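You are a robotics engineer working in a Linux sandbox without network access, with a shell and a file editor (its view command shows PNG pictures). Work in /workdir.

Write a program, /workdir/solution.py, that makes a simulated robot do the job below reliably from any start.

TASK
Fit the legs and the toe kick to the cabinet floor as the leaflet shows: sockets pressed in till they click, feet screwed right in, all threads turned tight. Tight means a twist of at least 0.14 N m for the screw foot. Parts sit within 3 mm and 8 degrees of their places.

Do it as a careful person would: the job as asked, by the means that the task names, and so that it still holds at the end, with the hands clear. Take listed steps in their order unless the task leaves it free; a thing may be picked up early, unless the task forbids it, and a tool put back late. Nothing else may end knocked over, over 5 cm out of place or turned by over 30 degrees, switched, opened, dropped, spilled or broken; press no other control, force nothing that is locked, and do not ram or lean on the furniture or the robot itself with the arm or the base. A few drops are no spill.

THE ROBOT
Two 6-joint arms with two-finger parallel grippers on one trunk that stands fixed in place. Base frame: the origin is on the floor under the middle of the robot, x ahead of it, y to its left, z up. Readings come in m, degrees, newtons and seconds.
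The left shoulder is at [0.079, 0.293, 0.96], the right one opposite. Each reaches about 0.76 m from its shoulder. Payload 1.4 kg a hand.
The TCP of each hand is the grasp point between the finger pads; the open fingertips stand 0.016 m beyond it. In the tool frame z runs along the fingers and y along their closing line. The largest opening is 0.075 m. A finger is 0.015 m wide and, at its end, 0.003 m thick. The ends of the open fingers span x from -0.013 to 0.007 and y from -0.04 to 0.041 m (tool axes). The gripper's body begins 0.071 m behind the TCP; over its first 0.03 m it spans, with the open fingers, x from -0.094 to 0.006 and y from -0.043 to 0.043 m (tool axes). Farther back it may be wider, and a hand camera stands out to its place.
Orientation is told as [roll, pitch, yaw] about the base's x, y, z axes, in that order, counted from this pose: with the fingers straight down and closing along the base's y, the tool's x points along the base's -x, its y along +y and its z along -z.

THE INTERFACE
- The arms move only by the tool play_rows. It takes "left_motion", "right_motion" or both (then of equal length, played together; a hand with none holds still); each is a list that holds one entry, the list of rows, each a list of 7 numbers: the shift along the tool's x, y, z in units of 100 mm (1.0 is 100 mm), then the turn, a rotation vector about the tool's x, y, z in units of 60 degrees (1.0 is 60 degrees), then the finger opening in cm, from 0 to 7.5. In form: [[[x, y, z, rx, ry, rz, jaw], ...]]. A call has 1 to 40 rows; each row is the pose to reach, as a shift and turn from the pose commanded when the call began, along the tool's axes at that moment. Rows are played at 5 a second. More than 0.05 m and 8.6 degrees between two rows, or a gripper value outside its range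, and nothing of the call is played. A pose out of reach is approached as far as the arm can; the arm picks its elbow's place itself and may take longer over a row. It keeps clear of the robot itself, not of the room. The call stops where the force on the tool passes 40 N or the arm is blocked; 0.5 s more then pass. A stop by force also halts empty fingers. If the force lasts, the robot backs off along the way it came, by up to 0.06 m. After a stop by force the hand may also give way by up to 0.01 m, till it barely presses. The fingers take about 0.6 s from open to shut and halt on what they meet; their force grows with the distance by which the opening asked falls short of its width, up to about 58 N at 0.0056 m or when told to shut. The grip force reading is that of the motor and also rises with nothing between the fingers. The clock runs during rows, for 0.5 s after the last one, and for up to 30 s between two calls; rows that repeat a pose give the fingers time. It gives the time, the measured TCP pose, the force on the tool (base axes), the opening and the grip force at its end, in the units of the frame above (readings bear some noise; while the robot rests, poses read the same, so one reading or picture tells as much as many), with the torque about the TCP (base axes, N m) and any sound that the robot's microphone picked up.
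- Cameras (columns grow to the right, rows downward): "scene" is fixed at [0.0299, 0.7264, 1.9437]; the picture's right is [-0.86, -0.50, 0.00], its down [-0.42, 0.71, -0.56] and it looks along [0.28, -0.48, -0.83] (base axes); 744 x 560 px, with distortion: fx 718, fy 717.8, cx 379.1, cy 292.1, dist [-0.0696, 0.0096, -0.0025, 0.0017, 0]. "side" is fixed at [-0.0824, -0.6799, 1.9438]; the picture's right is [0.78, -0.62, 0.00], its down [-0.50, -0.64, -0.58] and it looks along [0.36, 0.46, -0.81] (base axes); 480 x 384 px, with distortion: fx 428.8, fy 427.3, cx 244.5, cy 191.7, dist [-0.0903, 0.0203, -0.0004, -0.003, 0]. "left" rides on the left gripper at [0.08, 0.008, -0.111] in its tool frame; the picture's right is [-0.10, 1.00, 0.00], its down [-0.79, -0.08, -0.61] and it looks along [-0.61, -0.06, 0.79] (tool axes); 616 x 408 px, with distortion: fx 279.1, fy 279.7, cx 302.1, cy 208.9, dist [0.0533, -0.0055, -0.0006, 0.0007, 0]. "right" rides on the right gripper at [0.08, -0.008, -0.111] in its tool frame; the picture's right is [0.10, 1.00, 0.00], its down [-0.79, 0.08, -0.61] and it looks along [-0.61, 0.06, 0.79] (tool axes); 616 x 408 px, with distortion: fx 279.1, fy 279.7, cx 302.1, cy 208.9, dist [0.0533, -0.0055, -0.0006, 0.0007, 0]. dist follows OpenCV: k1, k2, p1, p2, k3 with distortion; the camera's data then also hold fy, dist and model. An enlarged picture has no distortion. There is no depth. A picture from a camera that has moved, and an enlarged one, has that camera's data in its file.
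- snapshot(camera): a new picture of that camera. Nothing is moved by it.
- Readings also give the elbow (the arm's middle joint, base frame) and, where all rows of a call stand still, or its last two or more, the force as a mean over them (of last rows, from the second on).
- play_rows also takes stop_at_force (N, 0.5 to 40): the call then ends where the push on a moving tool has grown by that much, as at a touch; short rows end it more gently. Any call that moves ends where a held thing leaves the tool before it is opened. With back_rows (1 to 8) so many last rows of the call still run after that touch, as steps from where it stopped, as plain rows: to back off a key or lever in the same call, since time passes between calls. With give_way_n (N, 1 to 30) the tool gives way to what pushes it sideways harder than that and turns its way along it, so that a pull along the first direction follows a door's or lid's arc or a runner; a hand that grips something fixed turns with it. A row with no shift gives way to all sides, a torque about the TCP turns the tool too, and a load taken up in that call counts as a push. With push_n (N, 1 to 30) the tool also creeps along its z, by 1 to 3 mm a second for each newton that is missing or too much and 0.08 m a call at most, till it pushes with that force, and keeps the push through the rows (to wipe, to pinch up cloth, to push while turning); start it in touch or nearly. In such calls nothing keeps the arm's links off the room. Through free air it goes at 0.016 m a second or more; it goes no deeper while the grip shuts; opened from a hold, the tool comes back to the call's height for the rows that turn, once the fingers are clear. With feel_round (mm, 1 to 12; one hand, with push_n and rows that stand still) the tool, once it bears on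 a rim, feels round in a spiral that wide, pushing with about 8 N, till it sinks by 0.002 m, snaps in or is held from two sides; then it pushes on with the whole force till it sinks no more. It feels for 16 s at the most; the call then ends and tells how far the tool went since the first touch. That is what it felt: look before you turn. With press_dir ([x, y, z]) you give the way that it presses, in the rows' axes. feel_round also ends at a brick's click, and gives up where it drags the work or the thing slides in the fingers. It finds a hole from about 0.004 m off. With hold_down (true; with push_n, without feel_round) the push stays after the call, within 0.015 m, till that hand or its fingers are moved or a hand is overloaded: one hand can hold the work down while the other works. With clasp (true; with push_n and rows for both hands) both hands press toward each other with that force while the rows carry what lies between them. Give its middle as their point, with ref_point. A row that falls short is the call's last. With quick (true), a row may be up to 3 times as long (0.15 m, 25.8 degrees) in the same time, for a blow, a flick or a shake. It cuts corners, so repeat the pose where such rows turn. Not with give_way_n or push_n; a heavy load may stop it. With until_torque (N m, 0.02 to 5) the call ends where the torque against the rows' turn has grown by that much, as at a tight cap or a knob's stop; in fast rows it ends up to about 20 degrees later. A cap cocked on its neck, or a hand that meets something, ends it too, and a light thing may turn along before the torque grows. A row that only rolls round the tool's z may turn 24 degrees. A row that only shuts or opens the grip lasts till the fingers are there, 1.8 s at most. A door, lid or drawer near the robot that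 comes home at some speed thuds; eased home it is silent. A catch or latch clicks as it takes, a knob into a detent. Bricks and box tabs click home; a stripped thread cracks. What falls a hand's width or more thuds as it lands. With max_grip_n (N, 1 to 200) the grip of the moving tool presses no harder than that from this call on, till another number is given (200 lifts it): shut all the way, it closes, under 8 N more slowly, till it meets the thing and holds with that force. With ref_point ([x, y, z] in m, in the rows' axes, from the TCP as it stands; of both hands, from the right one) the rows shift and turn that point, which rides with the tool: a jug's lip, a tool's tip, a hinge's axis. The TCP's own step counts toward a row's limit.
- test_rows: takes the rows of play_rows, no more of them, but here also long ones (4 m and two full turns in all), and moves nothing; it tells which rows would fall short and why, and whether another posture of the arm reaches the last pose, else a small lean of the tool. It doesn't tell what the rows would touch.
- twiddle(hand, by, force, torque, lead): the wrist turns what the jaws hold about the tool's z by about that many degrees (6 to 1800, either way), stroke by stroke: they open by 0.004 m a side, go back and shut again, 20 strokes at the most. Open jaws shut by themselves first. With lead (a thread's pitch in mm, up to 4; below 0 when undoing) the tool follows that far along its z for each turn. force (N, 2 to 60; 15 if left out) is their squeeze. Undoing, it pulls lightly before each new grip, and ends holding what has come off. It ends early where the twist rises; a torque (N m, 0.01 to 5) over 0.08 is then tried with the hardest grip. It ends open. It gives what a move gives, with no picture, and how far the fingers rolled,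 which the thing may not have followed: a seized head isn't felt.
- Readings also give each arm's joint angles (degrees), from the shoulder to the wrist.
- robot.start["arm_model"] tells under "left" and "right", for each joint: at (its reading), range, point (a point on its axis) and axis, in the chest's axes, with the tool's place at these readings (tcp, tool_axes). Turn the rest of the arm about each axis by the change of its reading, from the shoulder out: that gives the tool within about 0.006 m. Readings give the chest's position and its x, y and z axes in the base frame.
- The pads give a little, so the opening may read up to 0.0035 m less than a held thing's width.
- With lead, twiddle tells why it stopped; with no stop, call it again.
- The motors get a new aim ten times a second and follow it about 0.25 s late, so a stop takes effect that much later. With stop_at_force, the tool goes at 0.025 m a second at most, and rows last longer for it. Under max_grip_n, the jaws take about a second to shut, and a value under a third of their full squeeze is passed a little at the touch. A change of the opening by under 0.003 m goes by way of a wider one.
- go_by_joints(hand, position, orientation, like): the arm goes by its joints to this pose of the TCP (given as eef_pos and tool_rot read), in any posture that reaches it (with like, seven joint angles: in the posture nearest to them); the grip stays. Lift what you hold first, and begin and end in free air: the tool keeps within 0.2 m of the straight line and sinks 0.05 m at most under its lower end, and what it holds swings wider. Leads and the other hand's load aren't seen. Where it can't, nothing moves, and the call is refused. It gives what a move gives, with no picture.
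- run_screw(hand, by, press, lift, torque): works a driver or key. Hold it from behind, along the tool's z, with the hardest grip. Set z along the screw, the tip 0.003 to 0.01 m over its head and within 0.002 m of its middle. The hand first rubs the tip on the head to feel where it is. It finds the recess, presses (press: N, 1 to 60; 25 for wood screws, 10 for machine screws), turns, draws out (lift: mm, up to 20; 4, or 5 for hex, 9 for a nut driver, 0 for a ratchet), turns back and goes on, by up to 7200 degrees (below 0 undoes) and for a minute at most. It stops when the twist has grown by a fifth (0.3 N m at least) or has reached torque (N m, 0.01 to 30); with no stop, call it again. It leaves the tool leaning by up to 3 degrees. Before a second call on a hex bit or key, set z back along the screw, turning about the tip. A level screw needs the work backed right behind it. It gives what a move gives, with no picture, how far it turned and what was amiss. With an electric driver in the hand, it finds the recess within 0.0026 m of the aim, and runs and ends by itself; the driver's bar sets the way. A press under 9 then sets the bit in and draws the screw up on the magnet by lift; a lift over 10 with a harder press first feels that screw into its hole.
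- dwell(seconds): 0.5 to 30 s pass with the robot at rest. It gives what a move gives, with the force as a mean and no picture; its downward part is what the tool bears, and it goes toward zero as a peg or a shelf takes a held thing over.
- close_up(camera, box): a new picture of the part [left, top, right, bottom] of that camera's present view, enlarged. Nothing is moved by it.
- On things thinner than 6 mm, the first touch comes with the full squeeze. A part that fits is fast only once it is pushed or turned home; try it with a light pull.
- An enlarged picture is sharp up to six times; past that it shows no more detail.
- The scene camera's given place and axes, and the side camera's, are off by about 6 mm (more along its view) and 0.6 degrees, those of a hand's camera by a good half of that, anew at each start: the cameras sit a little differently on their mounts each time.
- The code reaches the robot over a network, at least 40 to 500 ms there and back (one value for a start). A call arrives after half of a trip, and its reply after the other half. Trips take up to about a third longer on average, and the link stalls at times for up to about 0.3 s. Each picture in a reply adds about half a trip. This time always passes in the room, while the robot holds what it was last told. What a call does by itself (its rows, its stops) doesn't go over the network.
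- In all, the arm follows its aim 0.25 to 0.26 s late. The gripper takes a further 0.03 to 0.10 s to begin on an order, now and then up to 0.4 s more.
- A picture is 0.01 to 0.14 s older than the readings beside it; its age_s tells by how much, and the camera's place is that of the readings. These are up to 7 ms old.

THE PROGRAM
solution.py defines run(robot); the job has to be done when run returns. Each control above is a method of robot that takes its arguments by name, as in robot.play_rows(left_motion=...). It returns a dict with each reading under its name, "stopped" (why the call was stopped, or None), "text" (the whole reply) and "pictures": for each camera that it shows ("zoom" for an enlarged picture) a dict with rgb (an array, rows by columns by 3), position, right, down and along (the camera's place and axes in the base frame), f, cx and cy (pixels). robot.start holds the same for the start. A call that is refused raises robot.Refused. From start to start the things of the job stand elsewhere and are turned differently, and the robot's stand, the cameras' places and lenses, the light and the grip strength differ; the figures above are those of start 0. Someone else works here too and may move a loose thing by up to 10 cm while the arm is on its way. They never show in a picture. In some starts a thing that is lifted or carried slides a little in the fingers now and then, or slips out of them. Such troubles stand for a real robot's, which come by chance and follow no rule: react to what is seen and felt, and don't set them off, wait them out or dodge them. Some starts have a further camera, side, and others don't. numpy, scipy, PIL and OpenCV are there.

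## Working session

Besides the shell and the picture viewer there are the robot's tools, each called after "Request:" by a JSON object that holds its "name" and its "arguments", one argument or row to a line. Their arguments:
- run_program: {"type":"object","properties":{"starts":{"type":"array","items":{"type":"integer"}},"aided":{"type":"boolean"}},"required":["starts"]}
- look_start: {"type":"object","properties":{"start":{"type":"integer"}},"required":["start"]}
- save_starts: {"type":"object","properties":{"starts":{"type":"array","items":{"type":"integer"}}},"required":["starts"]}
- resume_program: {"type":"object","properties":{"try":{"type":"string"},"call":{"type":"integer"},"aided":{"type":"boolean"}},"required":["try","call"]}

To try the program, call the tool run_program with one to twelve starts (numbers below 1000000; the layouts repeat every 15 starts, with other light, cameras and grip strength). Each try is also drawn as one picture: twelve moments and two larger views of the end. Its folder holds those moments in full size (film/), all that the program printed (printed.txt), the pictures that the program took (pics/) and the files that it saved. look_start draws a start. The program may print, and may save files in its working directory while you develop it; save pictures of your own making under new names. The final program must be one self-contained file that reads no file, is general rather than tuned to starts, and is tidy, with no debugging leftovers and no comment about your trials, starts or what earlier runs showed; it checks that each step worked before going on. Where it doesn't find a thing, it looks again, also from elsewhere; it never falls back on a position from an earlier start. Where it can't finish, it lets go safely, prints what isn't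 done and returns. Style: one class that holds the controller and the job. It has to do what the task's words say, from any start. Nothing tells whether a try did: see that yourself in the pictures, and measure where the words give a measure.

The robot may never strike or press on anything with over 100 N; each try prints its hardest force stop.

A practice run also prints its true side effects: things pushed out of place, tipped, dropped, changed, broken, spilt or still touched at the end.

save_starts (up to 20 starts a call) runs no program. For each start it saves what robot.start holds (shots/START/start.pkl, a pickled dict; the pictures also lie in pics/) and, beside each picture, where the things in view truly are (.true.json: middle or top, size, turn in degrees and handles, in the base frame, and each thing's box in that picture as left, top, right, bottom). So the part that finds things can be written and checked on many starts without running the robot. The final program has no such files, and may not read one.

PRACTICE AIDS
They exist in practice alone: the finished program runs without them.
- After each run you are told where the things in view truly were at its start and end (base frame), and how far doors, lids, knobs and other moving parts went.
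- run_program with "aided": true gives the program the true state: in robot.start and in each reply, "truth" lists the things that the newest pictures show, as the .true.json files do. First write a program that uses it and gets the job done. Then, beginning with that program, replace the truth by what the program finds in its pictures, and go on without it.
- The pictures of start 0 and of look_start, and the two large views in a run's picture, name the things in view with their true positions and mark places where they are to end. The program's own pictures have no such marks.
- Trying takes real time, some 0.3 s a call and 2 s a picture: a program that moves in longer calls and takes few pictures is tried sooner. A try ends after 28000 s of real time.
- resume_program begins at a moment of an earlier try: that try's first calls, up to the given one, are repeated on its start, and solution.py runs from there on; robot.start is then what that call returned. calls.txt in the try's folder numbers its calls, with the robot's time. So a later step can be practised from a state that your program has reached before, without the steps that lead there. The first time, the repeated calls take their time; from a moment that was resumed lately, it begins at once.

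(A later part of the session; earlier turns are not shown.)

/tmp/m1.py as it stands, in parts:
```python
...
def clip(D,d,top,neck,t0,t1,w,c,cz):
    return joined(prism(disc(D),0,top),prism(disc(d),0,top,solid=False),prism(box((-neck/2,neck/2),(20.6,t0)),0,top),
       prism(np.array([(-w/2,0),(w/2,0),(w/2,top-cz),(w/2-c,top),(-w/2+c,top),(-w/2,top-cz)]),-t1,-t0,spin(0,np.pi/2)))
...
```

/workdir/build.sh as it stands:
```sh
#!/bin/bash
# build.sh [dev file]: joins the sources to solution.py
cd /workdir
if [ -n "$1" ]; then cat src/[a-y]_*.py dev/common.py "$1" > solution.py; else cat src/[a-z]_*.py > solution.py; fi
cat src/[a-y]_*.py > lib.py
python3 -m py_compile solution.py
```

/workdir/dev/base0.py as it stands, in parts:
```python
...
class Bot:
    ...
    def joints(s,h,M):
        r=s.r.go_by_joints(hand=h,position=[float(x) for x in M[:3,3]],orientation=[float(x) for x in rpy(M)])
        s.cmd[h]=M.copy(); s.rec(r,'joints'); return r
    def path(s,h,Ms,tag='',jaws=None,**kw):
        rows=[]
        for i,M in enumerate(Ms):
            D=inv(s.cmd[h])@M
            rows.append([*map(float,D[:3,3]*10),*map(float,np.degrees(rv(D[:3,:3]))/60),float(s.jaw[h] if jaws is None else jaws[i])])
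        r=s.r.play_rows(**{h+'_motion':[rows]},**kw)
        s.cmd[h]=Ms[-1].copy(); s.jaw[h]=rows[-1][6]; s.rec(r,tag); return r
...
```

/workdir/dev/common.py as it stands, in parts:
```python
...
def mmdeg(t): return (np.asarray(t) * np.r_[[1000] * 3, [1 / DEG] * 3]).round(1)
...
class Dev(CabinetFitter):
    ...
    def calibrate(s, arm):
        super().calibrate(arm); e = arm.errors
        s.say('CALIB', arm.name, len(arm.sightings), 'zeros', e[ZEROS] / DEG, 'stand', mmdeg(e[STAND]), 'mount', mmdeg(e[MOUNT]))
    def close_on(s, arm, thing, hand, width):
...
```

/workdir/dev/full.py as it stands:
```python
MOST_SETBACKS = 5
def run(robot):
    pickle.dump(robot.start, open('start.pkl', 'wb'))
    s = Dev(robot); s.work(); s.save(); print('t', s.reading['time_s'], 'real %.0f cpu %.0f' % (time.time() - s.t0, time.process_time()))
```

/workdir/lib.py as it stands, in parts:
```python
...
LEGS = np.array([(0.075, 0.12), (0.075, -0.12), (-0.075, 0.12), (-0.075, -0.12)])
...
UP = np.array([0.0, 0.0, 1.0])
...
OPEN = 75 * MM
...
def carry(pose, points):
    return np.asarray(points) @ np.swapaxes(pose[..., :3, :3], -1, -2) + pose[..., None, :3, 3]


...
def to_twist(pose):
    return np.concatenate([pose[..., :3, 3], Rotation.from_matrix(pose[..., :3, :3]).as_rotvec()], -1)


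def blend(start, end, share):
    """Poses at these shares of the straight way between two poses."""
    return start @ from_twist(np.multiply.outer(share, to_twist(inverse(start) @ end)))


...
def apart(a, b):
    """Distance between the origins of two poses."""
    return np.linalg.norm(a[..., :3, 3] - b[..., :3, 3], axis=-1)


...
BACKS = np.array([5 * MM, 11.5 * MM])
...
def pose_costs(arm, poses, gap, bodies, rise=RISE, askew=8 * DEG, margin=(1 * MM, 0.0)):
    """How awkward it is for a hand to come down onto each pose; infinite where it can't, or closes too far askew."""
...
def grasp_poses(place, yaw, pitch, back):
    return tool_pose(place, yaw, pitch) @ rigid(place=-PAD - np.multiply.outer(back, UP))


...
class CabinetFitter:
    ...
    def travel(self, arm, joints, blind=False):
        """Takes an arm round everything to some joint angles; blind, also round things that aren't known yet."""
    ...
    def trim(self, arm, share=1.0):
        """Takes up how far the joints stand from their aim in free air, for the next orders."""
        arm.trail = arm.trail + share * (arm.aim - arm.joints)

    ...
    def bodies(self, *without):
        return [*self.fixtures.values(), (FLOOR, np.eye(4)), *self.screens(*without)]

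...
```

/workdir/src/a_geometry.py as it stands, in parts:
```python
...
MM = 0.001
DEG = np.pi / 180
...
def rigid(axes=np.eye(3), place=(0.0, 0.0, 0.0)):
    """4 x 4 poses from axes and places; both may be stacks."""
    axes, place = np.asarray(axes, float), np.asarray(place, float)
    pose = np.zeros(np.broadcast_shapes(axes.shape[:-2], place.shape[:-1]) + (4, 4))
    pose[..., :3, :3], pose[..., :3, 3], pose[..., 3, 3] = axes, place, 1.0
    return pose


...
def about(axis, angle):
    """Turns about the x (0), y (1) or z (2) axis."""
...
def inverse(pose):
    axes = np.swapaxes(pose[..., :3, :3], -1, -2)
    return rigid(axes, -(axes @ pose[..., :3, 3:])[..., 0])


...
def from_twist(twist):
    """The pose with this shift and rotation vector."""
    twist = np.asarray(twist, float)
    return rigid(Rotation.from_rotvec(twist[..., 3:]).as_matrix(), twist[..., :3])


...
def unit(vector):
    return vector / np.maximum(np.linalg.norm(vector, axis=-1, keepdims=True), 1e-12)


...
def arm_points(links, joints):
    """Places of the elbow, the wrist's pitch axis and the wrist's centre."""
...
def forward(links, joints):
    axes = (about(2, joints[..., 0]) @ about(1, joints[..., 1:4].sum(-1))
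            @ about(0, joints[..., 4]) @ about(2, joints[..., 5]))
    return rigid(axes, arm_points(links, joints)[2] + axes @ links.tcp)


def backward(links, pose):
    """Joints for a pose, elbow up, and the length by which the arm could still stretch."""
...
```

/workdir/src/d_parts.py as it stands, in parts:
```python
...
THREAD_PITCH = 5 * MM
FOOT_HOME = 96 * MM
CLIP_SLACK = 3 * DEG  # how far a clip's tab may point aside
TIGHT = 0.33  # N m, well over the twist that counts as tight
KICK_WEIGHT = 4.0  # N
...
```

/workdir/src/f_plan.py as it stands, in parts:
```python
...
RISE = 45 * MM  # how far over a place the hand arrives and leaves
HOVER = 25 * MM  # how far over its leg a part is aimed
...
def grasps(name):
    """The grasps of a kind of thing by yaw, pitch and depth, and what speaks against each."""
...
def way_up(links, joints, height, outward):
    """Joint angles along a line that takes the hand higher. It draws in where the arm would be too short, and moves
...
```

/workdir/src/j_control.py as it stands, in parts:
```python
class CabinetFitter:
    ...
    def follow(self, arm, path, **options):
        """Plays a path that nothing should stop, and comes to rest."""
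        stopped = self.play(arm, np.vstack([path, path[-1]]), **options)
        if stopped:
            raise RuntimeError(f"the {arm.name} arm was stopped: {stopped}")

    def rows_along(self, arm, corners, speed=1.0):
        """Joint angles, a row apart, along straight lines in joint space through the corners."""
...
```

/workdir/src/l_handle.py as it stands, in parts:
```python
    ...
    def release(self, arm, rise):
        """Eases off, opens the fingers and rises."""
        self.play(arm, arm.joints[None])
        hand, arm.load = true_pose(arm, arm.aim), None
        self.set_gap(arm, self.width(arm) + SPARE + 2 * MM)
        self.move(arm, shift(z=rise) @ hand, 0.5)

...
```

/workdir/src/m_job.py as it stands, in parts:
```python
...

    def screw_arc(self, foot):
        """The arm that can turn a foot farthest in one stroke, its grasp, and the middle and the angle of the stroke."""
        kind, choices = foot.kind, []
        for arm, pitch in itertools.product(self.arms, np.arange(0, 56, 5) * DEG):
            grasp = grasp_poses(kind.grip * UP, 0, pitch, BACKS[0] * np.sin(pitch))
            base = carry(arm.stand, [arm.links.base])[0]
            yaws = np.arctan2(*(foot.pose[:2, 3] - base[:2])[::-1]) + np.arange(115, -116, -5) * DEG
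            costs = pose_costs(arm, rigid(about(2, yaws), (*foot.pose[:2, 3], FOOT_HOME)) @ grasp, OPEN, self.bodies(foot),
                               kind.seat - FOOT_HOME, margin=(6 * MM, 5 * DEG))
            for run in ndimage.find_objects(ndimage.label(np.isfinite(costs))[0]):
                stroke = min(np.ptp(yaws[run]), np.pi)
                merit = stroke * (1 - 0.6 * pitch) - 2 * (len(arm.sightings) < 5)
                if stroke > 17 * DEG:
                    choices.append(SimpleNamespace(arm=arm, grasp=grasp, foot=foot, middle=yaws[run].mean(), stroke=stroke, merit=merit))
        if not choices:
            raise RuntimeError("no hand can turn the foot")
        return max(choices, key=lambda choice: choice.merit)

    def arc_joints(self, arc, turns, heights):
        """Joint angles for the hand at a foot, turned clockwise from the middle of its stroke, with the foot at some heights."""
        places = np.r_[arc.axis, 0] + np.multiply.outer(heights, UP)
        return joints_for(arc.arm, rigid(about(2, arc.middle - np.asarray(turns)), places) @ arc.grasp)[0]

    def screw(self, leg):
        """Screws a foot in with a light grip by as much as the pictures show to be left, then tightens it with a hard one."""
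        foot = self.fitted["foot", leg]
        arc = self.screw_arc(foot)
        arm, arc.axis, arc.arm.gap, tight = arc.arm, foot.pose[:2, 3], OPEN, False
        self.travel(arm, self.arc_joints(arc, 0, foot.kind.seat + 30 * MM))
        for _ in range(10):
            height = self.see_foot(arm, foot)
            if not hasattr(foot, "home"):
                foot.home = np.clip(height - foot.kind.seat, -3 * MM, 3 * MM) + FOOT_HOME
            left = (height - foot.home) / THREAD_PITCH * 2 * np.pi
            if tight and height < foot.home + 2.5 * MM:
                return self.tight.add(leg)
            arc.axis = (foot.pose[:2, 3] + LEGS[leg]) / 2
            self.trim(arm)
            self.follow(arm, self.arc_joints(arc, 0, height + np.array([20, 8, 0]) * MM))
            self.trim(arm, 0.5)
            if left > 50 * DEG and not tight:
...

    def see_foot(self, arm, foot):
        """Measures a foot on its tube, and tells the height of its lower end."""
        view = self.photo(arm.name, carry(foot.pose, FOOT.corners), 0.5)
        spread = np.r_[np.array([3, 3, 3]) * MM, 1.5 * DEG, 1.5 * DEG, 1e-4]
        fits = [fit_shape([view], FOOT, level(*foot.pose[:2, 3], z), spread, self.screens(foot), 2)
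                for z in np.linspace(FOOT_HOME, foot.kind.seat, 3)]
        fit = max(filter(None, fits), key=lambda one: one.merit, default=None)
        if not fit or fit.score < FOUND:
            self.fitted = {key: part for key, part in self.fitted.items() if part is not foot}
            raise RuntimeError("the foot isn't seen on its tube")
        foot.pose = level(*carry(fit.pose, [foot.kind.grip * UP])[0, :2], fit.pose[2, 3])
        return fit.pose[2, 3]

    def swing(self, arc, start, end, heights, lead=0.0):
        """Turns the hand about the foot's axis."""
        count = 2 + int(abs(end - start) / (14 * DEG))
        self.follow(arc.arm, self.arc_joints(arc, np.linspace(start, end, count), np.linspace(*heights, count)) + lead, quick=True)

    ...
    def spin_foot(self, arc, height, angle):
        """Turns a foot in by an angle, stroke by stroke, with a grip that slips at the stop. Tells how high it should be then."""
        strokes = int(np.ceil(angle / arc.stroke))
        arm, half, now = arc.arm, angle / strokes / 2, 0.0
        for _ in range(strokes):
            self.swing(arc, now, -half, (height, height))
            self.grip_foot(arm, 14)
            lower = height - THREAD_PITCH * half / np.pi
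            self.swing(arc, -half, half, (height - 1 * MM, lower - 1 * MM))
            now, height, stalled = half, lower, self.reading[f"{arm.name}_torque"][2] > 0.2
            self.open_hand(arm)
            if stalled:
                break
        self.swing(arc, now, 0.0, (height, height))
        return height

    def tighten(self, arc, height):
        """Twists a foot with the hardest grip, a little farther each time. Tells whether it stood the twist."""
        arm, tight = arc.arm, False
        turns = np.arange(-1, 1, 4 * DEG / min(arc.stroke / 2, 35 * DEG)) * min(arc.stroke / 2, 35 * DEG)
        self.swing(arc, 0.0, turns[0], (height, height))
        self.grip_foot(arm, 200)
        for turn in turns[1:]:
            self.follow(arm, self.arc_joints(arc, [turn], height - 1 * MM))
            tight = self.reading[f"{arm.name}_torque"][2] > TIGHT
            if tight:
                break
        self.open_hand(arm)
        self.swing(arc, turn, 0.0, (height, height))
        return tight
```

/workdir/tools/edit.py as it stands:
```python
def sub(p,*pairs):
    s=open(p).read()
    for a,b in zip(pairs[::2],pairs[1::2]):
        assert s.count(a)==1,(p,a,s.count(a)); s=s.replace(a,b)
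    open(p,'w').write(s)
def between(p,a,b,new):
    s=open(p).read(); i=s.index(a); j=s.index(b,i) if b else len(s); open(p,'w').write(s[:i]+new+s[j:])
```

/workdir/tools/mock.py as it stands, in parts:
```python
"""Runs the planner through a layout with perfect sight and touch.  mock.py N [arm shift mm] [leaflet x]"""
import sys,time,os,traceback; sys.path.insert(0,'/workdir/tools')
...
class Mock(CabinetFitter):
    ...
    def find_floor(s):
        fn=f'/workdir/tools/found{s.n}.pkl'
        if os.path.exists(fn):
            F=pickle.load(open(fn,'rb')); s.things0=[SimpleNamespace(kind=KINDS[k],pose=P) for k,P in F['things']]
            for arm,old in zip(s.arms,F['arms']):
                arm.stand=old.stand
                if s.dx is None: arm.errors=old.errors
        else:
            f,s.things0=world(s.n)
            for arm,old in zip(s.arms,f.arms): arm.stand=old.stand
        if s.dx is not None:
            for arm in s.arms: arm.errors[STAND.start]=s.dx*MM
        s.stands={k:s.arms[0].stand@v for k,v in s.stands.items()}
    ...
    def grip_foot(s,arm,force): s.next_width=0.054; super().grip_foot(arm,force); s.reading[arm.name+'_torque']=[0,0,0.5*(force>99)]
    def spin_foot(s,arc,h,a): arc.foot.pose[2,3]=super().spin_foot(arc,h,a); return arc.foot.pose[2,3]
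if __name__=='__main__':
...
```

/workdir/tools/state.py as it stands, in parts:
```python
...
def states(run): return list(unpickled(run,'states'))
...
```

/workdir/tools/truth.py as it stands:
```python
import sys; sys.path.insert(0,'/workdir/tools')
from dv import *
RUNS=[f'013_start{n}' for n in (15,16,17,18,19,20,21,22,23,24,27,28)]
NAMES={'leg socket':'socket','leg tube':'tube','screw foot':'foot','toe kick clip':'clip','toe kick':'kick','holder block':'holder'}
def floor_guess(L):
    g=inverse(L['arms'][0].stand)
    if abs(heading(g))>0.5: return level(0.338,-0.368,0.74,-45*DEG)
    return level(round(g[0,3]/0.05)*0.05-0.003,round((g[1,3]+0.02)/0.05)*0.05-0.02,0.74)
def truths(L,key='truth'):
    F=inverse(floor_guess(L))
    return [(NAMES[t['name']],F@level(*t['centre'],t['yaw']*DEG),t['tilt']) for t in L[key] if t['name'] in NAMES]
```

```bash
cd /workdir && cat tools/models2.py; cat tools/world.py; cat tools/edit.py; cat tools/lg.sh; ls runs | tail -40
```

```text
import sys; sys.path.insert(0,'/workdir/tools')
from state import *
FL={4:(.498,-.07),12:(.497,-.1205),8:(.448,.08),9:(.448,-.07),2:(.398,-.12),10:(.348,-.02),1:(.398,-.07),5:(.398,-.07)}
def phys(arm,q,play,e,c):
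    return q+joint_errors(e,q,play)+(backward(arm.links,rigid(place=c*1e-3)@forward(arm.links,q))[0]-q)*1e3
def solve(arm,floor,linear=True):
    joints, play, seen, weights = (np.array(c) for c in zip(*arm.sightings))
    spread=np.r_[ERROR_SPREAD,[0.03]*3]; spread[18:21]=(1e-3,1e-3,1e-3)
    def misses(x):
        e=x*spread; st=inverse(floor)@rigid(place=arm.links.base)@from_twist(e[STAND])@rigid(place=-arm.links.base)
        F=forward(arm.links,phys(arm,joints,play,e,e[30:])) if linear else rigid(place=e[30:])@forward(arm.links,joints+joint_errors(e,joints,play))
        return np.r_[(weights@to_twist(seen@st@F@arm.mount@from_twist(e[MOUNT]))[...,None]).ravel(),x]
    r=least_squares(misses,np.zeros(33),loss='soft_l1',f_scale=2.0)
    return r.x*spread, r.cost
np.set_printoptions(precision=1,suppress=True,linewidth=200)
X=[];Y=[]
for run in sorted(glob.glob('/workdir/runs/016_*')+glob.glob('/workdir/runs/015_*')):
    run=run.split('/')[-1]; n=int(run.split('start')[1])
    if n not in FL: continue
    st=states(run)[-1][1]
    for arm in st['arms']:
        if len(arm.sightings)<6 or (run[:3]=='015'): continue
        e,c=solve(arm,shift(*FL[n],0.74)); e2,c2=solve(arm,shift(*FL[n],0.74),False)
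        print(run,arm.name[0],'cost %.1f (plain %.1f)'%(c,c2),e[ZEROS]/DEG,'sag',e[SAG][1:5]/DEG,'c',e[30:]*1000,'tilt',e[21:24]/DEG,'mount',e[24:27]*1000)
        X.append(np.r_[e[3:6]/DEG,1,np.sign(arm.links.base[1])]); Y.append(e[30:]*1000)
X,Y=np.array(X),np.array(Y); M=np.linalg.lstsq(X,Y,rcond=None)[0]; np.set_printoptions(precision=2); print(M,(Y-X@M).std(0))
import sys,json,glob; sys.path.insert(0,'/workdir/tools')
from truth import *
CENTRES={0:(.45,-.02),1:(.40,-.07),2:(.40,-.12),3:(.40,-.02),4:(.50,-.07),5:(.40,-.07),6:(.40,.03),7:(.339,-.369),8:(.45,.08),9:(.45,-.07),10:(.35,-.02),11:(.40,-.02),12:(.50,-.12),13:(.40,-.02),14:(.45,-.02)}
def world(n):
    s=pickle.load(open(f'/workdir/shots/{n}/start.pkl','rb')); F=level(CENTRES[n][0]-0.003,CENTRES[n][1],0.74,-45*DEG*(n==7))
    f=CabinetFitter(SimpleNamespace(start=s))
    for a in f.arms: a.stand=inverse(F); a.sightings=[0]*9
    T={}
    for fn in glob.glob(f'/workdir/shots/{n}/pics/*.true.json'):
        j=json.load(open(fn)); j=j if isinstance(j,list) else [v for v in j.values() if isinstance(v,list)][0]
        for t in j:
            if t['name'] in NAMES: T[t['name'],tuple(t['centre'])]=t
    things=[]
    for t in T.values():
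        k=NAMES[t['name']]; kind=KINDS['toe kick' if k=='kick' else k]; P=inverse(F)@level(*t['centre'],t['yaw']*DEG); tilt=0
        if k=='holder': continue
        if k=='clip': P=P@spin(2,np.pi/2)@shift(x=8*MM)
        if k=='kick': P=P@spin(2,np.pi/2)@shift(x=4*MM)
        if t['tilt']>5: tilt=90 if k=='tube' else 60; P=P@spin(2,TURN)
        P[2,3]=round(t['foot_top_z'][0]-0.74,3) if not tilt else 0.018*(abs(P[1,3])<0.18 and P[0,3]<0.12)
        things.append(SimpleNamespace(kind=kind,pose=P@resting(kind,tilt),fitted=False,tilt=tilt))
    things+=[SimpleNamespace(kind=KINDS['holder'],pose=shift(0.025,y),fitted=False,tilt=0) for y in(-0.31,0.31)]
    return f,things
TURN=np.pi/2
def sub(p,*pairs):
    s=open(p).read()
    for a,b in zip(pairs[::2],pairs[1::2]):
        assert s.count(a)==1,(p,a,s.count(a)); s=s.replace(a,b)
    open(p,'w').write(s)
def between(p,a,b,new):
    s=open(p).read(); i=s.index(a); j=s.index(b,i) if b else len(s); open(p,'w').write(s[:i]+new+s[j:])
#!/bin/bash
# lg.sh run from to [grep]: compact log lines by call number
awk -v a=$2 -v b=$3 '{n=substr($1,2)+0} n>=a && n<=b' /workdir/runs/$1*/log.txt | grep -vE "^#[0-9]+ [0-9.]+ +view" | grep -E "${4:-.}" | sed 's/  */ /g; s/\[ /[/g; s/\. / /g; s/\.\]/]/g; s/-0 /0 /g; s/the commanded pose is now the measured one//; s/<next_step//' | sed -E "${Q:-s/ q \[.*e \[[^]]*\]//}" | cut -c1-${W:-215}
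004_start7
004_start8
005_start3
006_start4
007_start3
007_start4
008_start10
009_start10
010_start10
010_start4
011_start10
012_start10
013_start15
013_start16
013_start17
013_start18
013_start19
013_start20
013_start21
013_start22
013_start23
013_start24
013_start27
013_start28
014_start0
014_start1
014_start2
015_start10
015_start13
015_start2
015_start4
016_start1
016_start10
016_start12
016_start2
016_start4
016_start5
016_start8
016_start9
017_start2
```

```bash
cd /workdir && cp -r src old/src_1630 && cat > /tmp/ed1.py <<'EOF'
import sys; sys.path.insert(0,'/workdir/tools')
from edit import *
between('src/a_geometry.py', '# What the readings don\'t tell', None, '''# What the readings don't tell is held in one vector of errors per arm.
ZEROS, SAG, PLAY, OFFSET, STAND, MOUNT = (slice(*ends) for ends in ((0, 6), (6, 12), (12, 18), (18, 21), (21, 27), (27, 33)))
ERROR_SPREAD = np.r_[np.array([0.5, 0.7, 0.7, 3, 3, 3]) * DEG, np.array([0.01, 0.4, 0.4, 0.5, 0.4, 0.01]) * DEG, [0.1 * DEG] * 6,
                     [2.5 * MM] * 3, np.array([15, 15, 6]) * MM, [1 * DEG] * 3, [2.5 * MM] * 3, [0.3 * DEG] * 3]
WRIST_LEVERS = np.array([(0.23, 0, -0.015), (0, 0.08, -0.05), (-0.054, 0, -0.015)])  # the offset per radian of the wrist's zeros
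OVERTRAVEL = 5 * DEG  # how far beyond the motors' range the links have their stops


def joint_errors(errors, joints, play=0.0):
    """How far the links stand from what the motors read."""
    shoulder, fore, slope = (joints[..., 1:n].sum(-1) for n in (2, 3, 4))
    none, hand = np.zeros_like(slope), np.sin(slope) * np.cos(joints[..., 4])
    load = np.stack([none, np.sin(shoulder) + 0.7 * np.sin(fore) + 0.2 * hand - 1, np.sin(fore) + 0.3 * hand - 1,
                     hand, np.sin(joints[..., 4]) * np.cos(slope), none], -1)
    return errors[ZEROS] + errors[SAG] * load + errors[PLAY] * play


def hand_offset(errors):
    """A shift of the hand that is the same in all postures, except that it costs reach near full stretch."""
    return WRIST_LEVERS @ errors[ZEROS][3:] + errors[OFFSET]


def outreach(links, joints):
    """The direction from the shoulder to the wrist's pitch axis, and how much farther the arm could stretch."""
    way = arm_points(links, joints)[1] - links.base - links.shoulder * about(2, joints[..., 0])[..., 0]
    return unit(way), links.upper + links.fore - np.linalg.norm(way, axis=-1)


def true_stand(arm, errors):
    """From the robot's base frame to the floor's frame, as this arm sees it."""
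    return arm.stand @ rigid(place=arm.links.base) @ from_twist(errors[STAND]) @ rigid(place=hand_offset(errors) - arm.links.base)


def true_pose(arm, joints, play=0.0, errors=None):
    errors = arm.errors if errors is None else errors
    angles = joints + joint_errors(errors, joints, play)
    way, stretch = outreach(arm.links, angles)
    along = np.abs(way @ hand_offset(errors))
    lost = along ** 2 / np.maximum(4 * stretch, along + 1e-9)
    return true_stand(arm, errors) @ rigid(place=-lost[..., None] * way) @ forward(arm.links, angles)


def joints_for(arm, pose):
    """Motor angles that truly put the TCP at a pose, and how much room (radians) the tightest joint has left."""
    links, offset, pose = arm.links, hand_offset(arm.errors), inverse(true_stand(arm, arm.errors)) @ pose
    angles, stretch = backward(links, pose)
    way = outreach(links, angles)[0]
    spare = stretch - np.abs(way @ offset)
    lost = (stretch - np.sqrt(np.maximum(spare, 0) * np.abs(2 * stretch - spare)) - np.where(spare < 0, 2 * stretch - stretch + spare, 0) * 0) / 2
    return None
''')
EOF
echo
```

```text
(no output)
```

```bash
cd /workdir && python3 - <<'EOF'
import re
s=open('/tmp/ed1.py').read()
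i=s.index('def joints_for(arm, pose):')
s=s[:i]+'''def joints_for(arm, pose):
    """Motor angles that truly put the TCP at a pose, and how much room (radians) the tightest joint has left."""
    links, offset, pose = arm.links, hand_offset(arm.errors), inverse(true_stand(arm, arm.errors)) @ pose
    angles, stretch = backward(links, pose)
    way = outreach(links, angles)[0]
    along = np.abs(way @ offset)
    lost = stretch - np.maximum(stretch + np.sqrt(np.maximum(stretch ** 2 - along ** 2, 0)), along) / 2
    angles = backward(links, rigid(place=lost[..., None] * way) @ pose)[0]
    joints, bodily = angles - joint_errors(arm.errors, angles), backward(links, rigid(place=offset) @ pose)[0]
    room, more = (np.minimum(one - links.limits[:, 0], links.limits[:, 1] - one).min(-1) for one in (joints, bodily))
    spare = 2 * (stretch - along) / (links.upper + links.fore)
    return joints, np.min([room, more + OVERTRAVEL, np.sign(spare) * np.sqrt(np.abs(spare)) - 4 * DEG], 0)
\'\'\')
sub('src/f_plan.py', 'def way_up(links, joints, height, outward):', 'def way_up(arm, joints, height, outward):',
 """    offset = arm_points(links, joints)[1] - links.base
""", """    links = arm.links
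    offset = arm_points(links, joints)[1] - links.base
""", "(15 * MM if outward else 5 * MM)", "(15 * MM if outward else 5 * MM) - np.linalg.norm(hand_offset(arm.errors)) / 2",
 "way_up(arm.links, joints, *lift)", "way_up(arm, joints, *lift)",
 \'\'\'def like_turns(kind):\'\'\', \'\'\'def blindness(grasp):
    """What speaks against a grasp for fitting: from a hand that leans far, the camera hardly sees the leg below."""
    return np.maximum(np.arcsin(-grasp[..., 2, 0].clip(-1, 1)) - 42 * DEG, 0) / (1.2 * DEG)


def like_turns(kind):\'\'\')
sub('src/n_kick.py', 'way_up(arm.links, arm.aim', 'way_up(arm, arm.aim')
sub('src/j_control.py', 'errors=np.zeros(30)', 'errors=np.zeros_like(ERROR_SPREAD)',
 \'\'\'        """Takes the TCP along a straight line to a pose."""
        start = true_pose(arm, arm.aim)
        line = joints_for(arm, blend(start, pose, np.linspace(0, 1, 2 + int(apart(start, pose) / (10 * MM)))[1:]))[0]
        self.follow(arm, self.rows_along(arm, [arm.aim, *line], speed))
\'\'\', \'\'\'        """Takes the TCP along a straight line to a pose, as far as that lies within reach."""
        start = true_pose(arm, arm.aim)
        line, room = joints_for(arm, blend(start, pose, np.linspace(0, 1, 2 + int(apart(start, pose) / (5 * MM)))))
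        within = np.logical_and.accumulate(room > min(room[0], 0) - 2 * DEG)
        self.follow(arm, self.rows_along(arm, [arm.aim, *line[within]], speed))
\'\'\')
sub('src/l_handle.py', """                         for goal, cost in zip(goals, goal_costs)], 0)
""", """                         for goal, cost in zip(goals, goal_costs)], 0) + blindness(grasps(kind.name)[0][0])
""")
sub('src/m_job.py', "range(3 * firm)", "range(2 * firm)",
 "prospects.goal_costs, kind.entry - kind.seat + HOVER)\\n", "prospects.goal_costs, kind.entry - kind.seat + HOVER)\\n            cost += blindness(inverse(arm.load.grip))\\n",
 "self.release(arm, max(RISE, kind.entry - kind.seat + HOVER))", "self.release(arm, kind.entry - kind.seat + HOVER)")
'''
open('/tmp/ed1.py','w').write(s)
EOF
python3 /tmp/ed1.py && grep -n "blindness" src/*.py
```

```text
src/f_plan.py:157:def blindness(grasp):
src/l_handle.py:13:                         for goal, cost in zip(goals, goal_costs)], 0) + blindness(grasps(kind.name)[0][0])
src/m_job.py:43:            cost += blindness(inverse(arm.load.grip))
```

```bash
cd /workdir && cat > /tmp/ed2.py <<'EOF'
import sys; sys.path.insert(0,'/workdir/tools')
from edit import *
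sub('src/d_parts.py', 'TIGHT = 0.33 ', 'TIGHT = 0.42 ', 'FOOT_HOME = 96 * MM\n', 'FOOT_HOME = 96 * MM\nOVER_FOOT = 140 * MM  # a hand that would hold a foot this high is clear of one on its tube\n')
between('src/m_job.py', '    def screw_arc(self, foot):', '    def see_foot(', '''    def screw_arc(self, foot):
        """The arm that can turn a foot farthest in one stroke, its grasp, the middle and the angle of the stroke, and
        the turn at which the hand comes and goes."""
        kind, choices = foot.kind, []
        for arm, pitch in itertools.product(self.arms, np.arange(0, 56, 5) * DEG):
            grasp = grasp_poses(kind.grip * UP, 0, pitch, BACKS[0] * np.sin(pitch))
            base = carry(arm.stand, [arm.links.base])[0]
            yaws = np.arctan2(*(foot.pose[:2, 3] - base[:2])[::-1]) + np.arange(115, -116, -5) * DEG
            poses = rigid(about(2, yaws), (*foot.pose[:2, 3], FOOT_HOME)) @ grasp
            turning, leaving = (np.isfinite(pose_costs(arm, poses, OPEN, self.bodies(foot), height - FOOT_HOME, margin=(6 * MM, room)))
                                for height, room in ((kind.seat, 5 * DEG), (OVER_FOOT, 2 * DEG)))
            for run in ndimage.find_objects(ndimage.label(turning)[0]):
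                stroke, middle = min(np.ptp(yaws[run]), np.pi), yaws[run].mean()
                merit = stroke * (1 - 0.6 * pitch) - 2 * (len(arm.sightings) < 5)
                if stroke > 17 * DEG and leaving[run].any():
                    choices.append(SimpleNamespace(arm=arm, grasp=grasp, middle=middle, stroke=stroke, merit=merit,
                                                   door=min(middle - yaws[run][leaving[run]], key=abs)))
        if not choices:
            raise RuntimeError("no hand can turn the foot")
        return max(choices, key=lambda choice: choice.merit)

    def arc_joints(self, arc, turns, heights):
        """Joint angles for the hand at a foot, turned clockwise from the middle of its stroke, with the foot at some heights."""
        places = np.r_[arc.axis, 0] + np.multiply.outer(heights, UP)
        return joints_for(arc.arm, rigid(about(2, arc.middle - np.asarray(turns)), places) @ arc.grasp)[0]

    def screw(self, leg):
        """Screws a foot in with a light grip by as much as the pictures show to be left, then tightens it with a hard one."""
        foot = self.fitted["foot", leg]
        arc = self.screw_arc(foot)
        arm, arc.axis, arc.arm.gap, tight = arc.arm, foot.pose[:2, 3], OPEN, False
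        self.travel(arm, self.arc_joints(arc, arc.door, OVER_FOOT))
        for _ in range(10):
            height = self.see_foot(arm, foot)
            if not hasattr(foot, "home"):
                foot.home = np.clip(height - foot.kind.seat, -3 * MM, 3 * MM) + FOOT_HOME
            left = (height - foot.home) / THREAD_PITCH * 2 * np.pi
            if tight and height < foot.home + 2.5 * MM:
                return self.tight.add(leg)
            arc.axis = (foot.pose[:2, 3] + LEGS[leg]) / 2
            self.trim(arm)
            self.follow(arm, self.arc_joints(arc, arc.door, height + np.array([20, 8, 0]) * MM))
            self.trim(arm, 0.5)
            if left > 50 * DEG and not tight:
                height = self.spin_foot(arc, height, left)
            else:
                tight = self.tighten(arc, height)
                foot.home -= 0.6 * MM * (not tight)
            self.follow(arm, self.arc_joints(arc, arc.door, np.linspace(height, OVER_FOOT, 4)))
        raise RuntimeError("the foot doesn't come right in and tight")

''')
sub('src/m_job.py', 'angle / strokes / 2, 0.0', 'angle / strokes / 2, arc.door', 'self.swing(arc, now, 0.0, (height, height))', 'self.swing(arc, now, arc.door, (height, height))',
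 'self.swing(arc, 0.0, turns[0]', 'self.swing(arc, arc.door, turns[0]', 'self.swing(arc, turn, 0.0,', 'self.swing(arc, turn, arc.door,', 'np.arange(-1, 1, 4 * DEG /', 'np.arange(-1, 1, 3 * DEG /',
 'def swing(self, arc, start, end, heights, lead=0.0):', 'def swing(self, arc, start, end, heights):', ' + lead, quick=True)', ', quick=True)')
sub('tools/mock.py', """                if s.dx is None: arm.errors=old.errors
""", "", "arm.errors[STAND.start]=s.dx*MM", "arm.errors[3]=s.dx*DEG", "[arm shift mm]", "[J4 zero deg]",
 "arc.foot.pose[2,3]=super().spin_foot(arc,h,a); return arc.foot.pose[2,3]", "s.ignore[0].pose[2,3]=super().spin_foot(arc,h,a); return s.ignore[0].pose[2,3]")
sub('dev/common.py', "'stand', mmdeg(e[STAND])", "'offset', hand_offset(e) * 1000, 'stand', mmdeg(e[STAND])")
EOF
python3 /tmp/ed2.py && ./build.sh dev/full.py && export OMP_NUM_THREADS=1 OPENBLAS_NUM_THREADS=1 && cat > /tmp/t1.py <<'EOF'
import sys; sys.path.insert(0,'/workdir/tools')
from state import *
np.set_printoptions(precision=1,suppress=True,linewidth=200)
for run in sorted(glob.glob('/workdir/runs/016_*')):
    run=run.split('/')[-1]; st=states(run)[-1][1]
    for arm in st['arms']:
        S=list(arm.sightings); arm.errors=np.zeros(33)
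        if len(S)<6: continue
        joints, play, seen, weights = (np.array(c) for c in zip(*S))
        def misses(scaled):
            errors = scaled * ERROR_SPREAD
            cameras = true_pose(arm, joints, play, errors) @ arm.mount @ from_twist(errors[MOUNT])
            return np.r_[(weights @ to_twist(seen @ cameras)[..., None]).ravel(), scaled]
        r=least_squares(misses,np.zeros(33),loss='soft_l1',f_scale=2.0,max_nfev=30); e=arm.errors=r.x*ERROR_SPREAD
        q=np.random.default_rng(0).uniform(np.array([-60,0,40,20,-20,-90]),np.array([60,80,130,85,20,90]),(3000,6))*DEG; q[:,2]-=arm.links.crank+30*DEG
        P=true_pose(arm,q); q2,room=joints_for(arm,P); ok=room>0; d=apart(true_pose(arm,q2),P)[ok]*1000
        print(run,arm.name[0],'cost %.1f nfev %d'%(r.cost,r.nfev),e[ZEROS]/DEG,'c',hand_offset(e)*1000,'stand',e[STAND][:3]*1000,e[STAND][3:]/DEG,'inv err %.2f %.2f ok %.2f'%(np.median(d),d.max(),ok.mean()))
EOF
timeout 500 python3 /tmp/t1.py
```

```text
016_start1 l cost 9.1 nfev 12 [-0.1 -0.3  0.1  2.4 -1.6 -1.8] c [10.2 -0.9 -2.2] stand [ 2.1  1.5 -2.5] [ 0.2 -0.1 -0.4] inv err 0.08 0.12 ok 0.94
016_start1 r cost 4.1 nfev 12 [ 0.1 -0.   0.1  1.9  1.   0.4] c [ 7.3  1.  -1.9] stand [ 1.7  0.1 -0.2] [-0.1 -0.1  0.2] inv err 0.02 0.03 ok 0.96
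016_start10 l cost 7.7 nfev 14 [ 0.1  0.1 -0.1 -1.6  1.8  0.6] c [-6.1  1.7  1. ] stand [ 6.1 -6.2 -2.4] [ 0.7 -0.3  0.6] inv err 0.03 0.04 ok 0.96
016_start10 r cost 10.4 nfev 15 [ 0.1  0.3  0.4 -1.1  0.6 -0.1] c [-4.2  0.9  1. ] stand [11.1 -5.9 -0.8] [-0.5 -0.6  0.4] inv err 0.01 0.01 ok 0.98
016_start12 l cost 8.7 nfev 13 [-0.1  0.  -0.   3.5 -0.9 -1.4] c [15.8 -1.1 -2.9] stand [-1.6  1.8 -3.1] [ 0.3 -0.6 -0.4] inv err 0.19 0.27 ok 0.93
016_start12 r cost 9.0 nfev 13 [-0.2 -0.2  0.6  0.8 -3.7  0.2] c [ 3.2 -5.3 -0.8] stand [-1.1  1.8  0.3] [-0.5 -0.3 -0.9] inv err 0.02 0.05 ok 0.98
016_start2 l cost 16.4 nfev 17 [-0.  -0.1 -0.1  2.4 -0.6  0.9] c [10.3 -2.  -2.7] stand [ 8.3 14.  -2.8] [ 0.7 -0.7 -0.2] inv err 0.11 0.16 ok 0.94
016_start2 r cost 13.3 nfev 14 [ 0.   0.2  0.5  5.4 -0.3 -3.1] c [22.2  2.4 -4.9] stand [ 8.8 11.9 -2.4] [-0.7 -1.   0.2] inv err 0.09 0.14 ok 0.91
016_start4 l cost 13.8 nfev 16 [ 0.   0.1  0.5 -1.  -0.1 -1.2] c [-3.3  0.4  1.3] stand [-5.4  0.4 -1.3] [ 0.5 -0.6  0.2] inv err 0.01 0.03 ok 0.99
016_start4 r cost 10.7 nfev 10 [ 0.  -0.   0.2  1.2  0.3 -1.2] c [ 5.2  1.7 -0.6] stand [-4.4  2.3  0.5] [-0.6 -0.2  0.1] inv err 0.05 0.09 ok 0.97
016_start5 l cost 7.0 nfev 13 [-0.   0.1  0.6 -0.6 -0.4 -2.3] c [-1.8  1.5  1. ] stand [-1.3  7.5 -1.4] [ 0.7 -0.7 -0.1] inv err 0.01 0.04 ok 1.00
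016_start5 r cost 6.9 nfev 13 [-0.   0.3  0.6 -0.2 -0.9 -3.2] c [0.  1.7 1. ] stand [ 1.5  6.1 -0.2] [-0.5 -0.5 -0. ] inv err 0.01 0.02 ok 1.00
016_start8 l cost 5.6 nfev 12 [ 0.  -0.1  0.5 -0.7 -0.7  0.7] c [-3.1 -1.3  0.7] stand [-3.6 13.   0.7] [ 0.3 -0.2  0.1] inv err 0.01 0.02 ok 0.99
016_start8 r cost 14.0 nfev 18 [ 0.1 -0.   0.2  0.   1.2  0.6] c [-0.2  1.4 -0.3] stand [-1.2 12.8 -0.8] [-0.7 -0.6  0.6] inv err 0.01 0.03 ok 1.00
016_start9 l cost 10.3 nfev 13 [-0.1 -0.   0.8  1.2 -0.2  0.9] c [ 4.7 -1.  -1.5] stand [ 8.6 -0.9 -0.8] [ 0.7 -0.7 -0.2] inv err 0.11 0.18 ok 0.98
016_start9 r cost 5.3 nfev 11 [-0.1  0.2 -0.2 -2.2 -1.4  0.6] c [-8.9 -2.4  1.5] stand [ 1.8 -0.6 -3.1] [-0.8 -0.7 -0.5] inv err 0.04 0.05 ok 0.94
```

```bash
cd /workdir && export OMP_NUM_THREADS=1 OPENBLAS_NUM_THREADS=1 && (timeout 550 python3 tools/mock.py 4,12,0,9 -3 > /tmp/m1.txt 2>&1 & timeout 550 python3 tools/mock.py 2,3,8,1 4 > /tmp/m2.txt 2>&1; wait); cat /tmp/m1.txt /tmp/m2.txt | cut -c1-1500
```

```text
The legs and the toe kick are fitted.
== 4 sim 1082 cpu 22 calls 431 pics 109 Rsocket(-136,-246)p20 leg1 p20 Lsocket(-140,238)p25 leg0 p25 Lsocket(-142,337)p0 leg2 p0 Rsocket(-93,-445)p0 leg3 p0 Ltube(31,211)p30 leg0 p30 Ltube(-50,488)p20 leg2 p20 Ltube(-57,430)p35 leg3 p35 Ltube(219,232)p60 leg1 p60 Rclip(23,-446)p0 leg3 p0 Rtoe kick(188,-4)p46 Rclip(257,-222)p51 down(-150,420)t0 Lclip(-150,420)p5 leg2 p5 Rfoot(-145,-333)p25 leg1 p25 screwR 120 p35 Rfoot(126,-458)p45 leg0 p45 screwL 110 p45 Rfoot(-94,-323)p51 leg3 p10 screwR 180 p0 Rfoot(189,-308)p40 leg2 p40 screwL 180 p0 Rtoe kick(-134,0)p0
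Setback: no foot can be brought to its place.
Setback: the foot can't be reached where it lies.
Setback: no foot can be brought to its place.
Setback: no foot can be brought to its place.
Not done: 1 x foot, 1 x screwing a foot tight, the toe kick.
== 12 sim 981 cpu 18 calls 397 pics 115 Rsocket(-113,-229)p15 leg1 p15 Rsocket(-106,287)p40 leg0 p40 Rsocket(-135,-341)p0 leg3 p0 Lsocket(-116,378)p0 leg2 p0 Ltube(79,455)p40 leg0 p40 Ltube(-105,469)p20 leg2 p20 Ltube(187,249)p50 leg3 p50 Ltube(239,330)p60 down(-75,-0)t0 Rtube(-75,-0)p20 leg1 p20 Rclip(146,-423)p45 leg3 p45 Rclip(156,-323)p45 HIT close -4 HIT  -6 down(-150,390)t0 Lclip(-150,390)p0 leg2 p0 Rfoot(-80,-437)p25 leg1 p25 screwR 125 p35 Rfoot(-26,-240)p40 leg0 p40 screwL 90 p50 Rfoot(65,-235)p15 leg3 p15 screwR 180 p0 Rtoe kick(204,-71)p43
The legs and the toe kick are fitted.
== 0 sim 1088 cpu 24 calls 429 pics 113 Ltube(54,167)p11 down(15,315)t90 Lsocket(-128,454)p15 leg0 p15 Rsocket(-120,-237)p10 leg1 p10 Rsocket(-120,-341)p0 leg3 p0 Lsocket(-112,242)p0 leg2 p0 Ltube(-114,332)p20 leg0 p20 Ltube(202,259)p45 leg1 p45 Ltube(-31,452)p20 leg2 p20 Ltube(15,315)p25 leg3 p65 Rclip(119,-439)p15 leg3 p15 Rclip(326,-349)p54 down(30,285)t0 Lclip(30,285)p0 leg2 p0 Rfoot(-127,-444)p15 leg1 p15 screwR 150 p20 Rfoot(180,-247)p40 leg0 p40 screwL 135 p25 Rfoot(-17,-427)p0 leg3 p0 screwR 180 p0 Rfoot(-25,-246)p20 leg2 p20 screwL 180 p0 Rtoe kick(198,-2)p47 Ltoe kick(-134,0)p0
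Setback: no foot can be brought to its place.
Setback: no foot can be brought to its place.
Setback: no foot can be brought to its place.
Setback: no foot can be brought to its place.
Not done: 1 x foot, 1 x screwing a foot tight, the toe kick.
== 9 sim 927 cpu 25 calls 356 pics 110 Rsocket(-163,-223)p5 leg1 p5 Lsocket(-102,241)p15 leg0 p15 Lsocket(-38,461)p0 leg2 p0 Rsocket(-133,-350)p0 leg3 p0 Ltube(-3,262)p20 leg0 p20 Rtube(-123,335)p40 leg1 p40 Ltube(120,428)p20 leg2 p20 Ltube(-171,399)p30 leg3 p30 Rclip(-59,-435)p5 leg3 p5 Rtoe kick(205,-36)p36 Rclip(276,-173)p55 down(45,285)t0 Lclip(45,285)p0 leg2 p0 Rfoot(-79,-246)p15 leg1 p15 screwR 170 p15 Rfoot(44,-445)p35 leg0 p35 screwL 130 p35 Rfoot(185,-305)p30 leg2 p30 screwL 180 p0
The legs and the toe kick are fitted.
== 2 sim 1002 cpu 19 calls 383 pics 105 Rsocket(-117,-355)p5 leg1 p5 Rsocket(-112,254)p15 leg0 p15 Rsocket(-159,-271)p5 leg3 p5 Lsocket(13,474)p0 leg2 p0 Ltube(-145,327)p20 leg0 p20 Ltube(253,207)p35 leg3 p35 Ltube(131,470)p20 leg2 p20 Ltube(285,285)p50 leg1 p50 Rclip(-96,-439)p0 leg2 p0 Rclip(211,-283)p15 leg3 p15 Rfoot(41,-436)p0 leg1 p0 screwR 180 p0 Rfoot(186,-391)p20 leg0 p20 screwR 165 p15 Rfoot(-73,-265)p0 leg3 p0 screwR 180 p0 Rfoot(73,-355)p0 leg2 p0 screwL 180 p0 Rtoe kick(217,-32)p22 Ltoe kick(-134,0)p5
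The legs and the toe kick are fitted.
== 3 sim 1083 cpu 33 calls 410 pics 113 Rsocket(-94,-228)p5 leg1 p5 Lsocket(-141,268)p0 leg0 p0 Lsocket(-9,432)p0 leg2 p0 Rsocket(-98,-309)p0 leg3 p0 Ltube(118,441)p20 leg0 p20 Ltube(265,162)p40 leg1 p40 Ltube(175,271)p20 down(-75,-0)t90 Rtube(-75,-0)p50 leg3 p40 Ltube(298,208)p46 down(-0,-0)t90 Rtube(-0,-0)p50 leg2 p40 Rclip(187,-278)p15 leg2 p15 Rclip(213,-381)p20 leg3 p20 Rfoot(70,-436)p5 leg1 p5 screwR 180 p0 Rfoot(-152,-433)p30 leg0 p30 screwL 180 p5 Rfoot(1,-245)p0 leg3 p0 screwR 180 p0 Rfoot(91,-237)p10 leg2 p10 screwL 180 p0 Rtoe kick(189,-5)p32 Ltoe kick(-134,-0)p0
Setback: the clip can't be reached where it lies.
The legs and the toe kick are fitted.
== 8 sim 1139 cpu 38 calls 456 pics 128 Lsocket(-136,347)p5 leg0 p5 Rsocket(-134,-271)p15 leg1 p15 Rsocket(-134,-378)p0 leg3 p0 Lsocket(-128,252)p0 leg2 p0 Ltube(-27,453)p20 leg0 p20 Ltube(37,437)p30 leg1 p30 Ltube(-144,432)p20 leg2 p20 Ltube(218,261)p35 leg3 p35 Rfoot(125,-433)p15 down(-75,0)t0 Rclip(254,-288)p50 down(-90,-240)t0 Rclip(-90,-240)p0 leg3 p0 Ltoe kick(190,-7)p36 Rclip(261,-103)p57 HIT release -1 down(45,-0)t0 Lclip(45,-0)p5 leg2 p5 Lfoot(-75,0)p10 leg0 p10 screwL 180 p10 Rfoot(-13,-437)p25 leg1 p25 screwR 130 p35 Rfoot(-13,-331)p5 leg3 p5 screwR 180 p0 Rfoot(151,-310)p18 down(-90,-270)t60 Rfoot(-90,-270)p25 leg2 p35 screwL 180 p0 Ltoe kick(-134,-0)p5
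The legs and the toe kick are fitted.
== 1 sim 1044 cpu 24 calls 396 pics 109 Rsocket(-120,-238)p0 leg1 p0 Lsocket(-120,338)p0 leg0 p0 Lsocket(-111,251)p0 leg2 p0 Rsocket(-129,-333)p5 leg3 p5 Ltube(134,234)p20 leg0 p20 Ltube(175,293)p45 leg1 p45 Ltube(-17,446)p20 leg2 p20 Ltube(-71,437)p25 leg3 p25 Rclip(219,-367)p20 leg2 p20 Rclip(303,-435)p53 down(-75,0)t0 Rclip(-75,0)p0 leg3 p0 Rfoot(33,-433)p0 leg1 p0 screwR 180 p0 Rfoot(206,-267)p25 leg0 p25 screwL 180 p10 Rfoot(-52,-433)p0 leg2 p0 screwL 180 p0 Rfoot(-10,-232)p0 leg3 p0 screwR 180 p0 Rtoe kick(232,6)p38 Ltoe kick(-134,-0)p0
```

```bash
cd /workdir && ./build.sh dev/full.py
```

```text
(no output)
```

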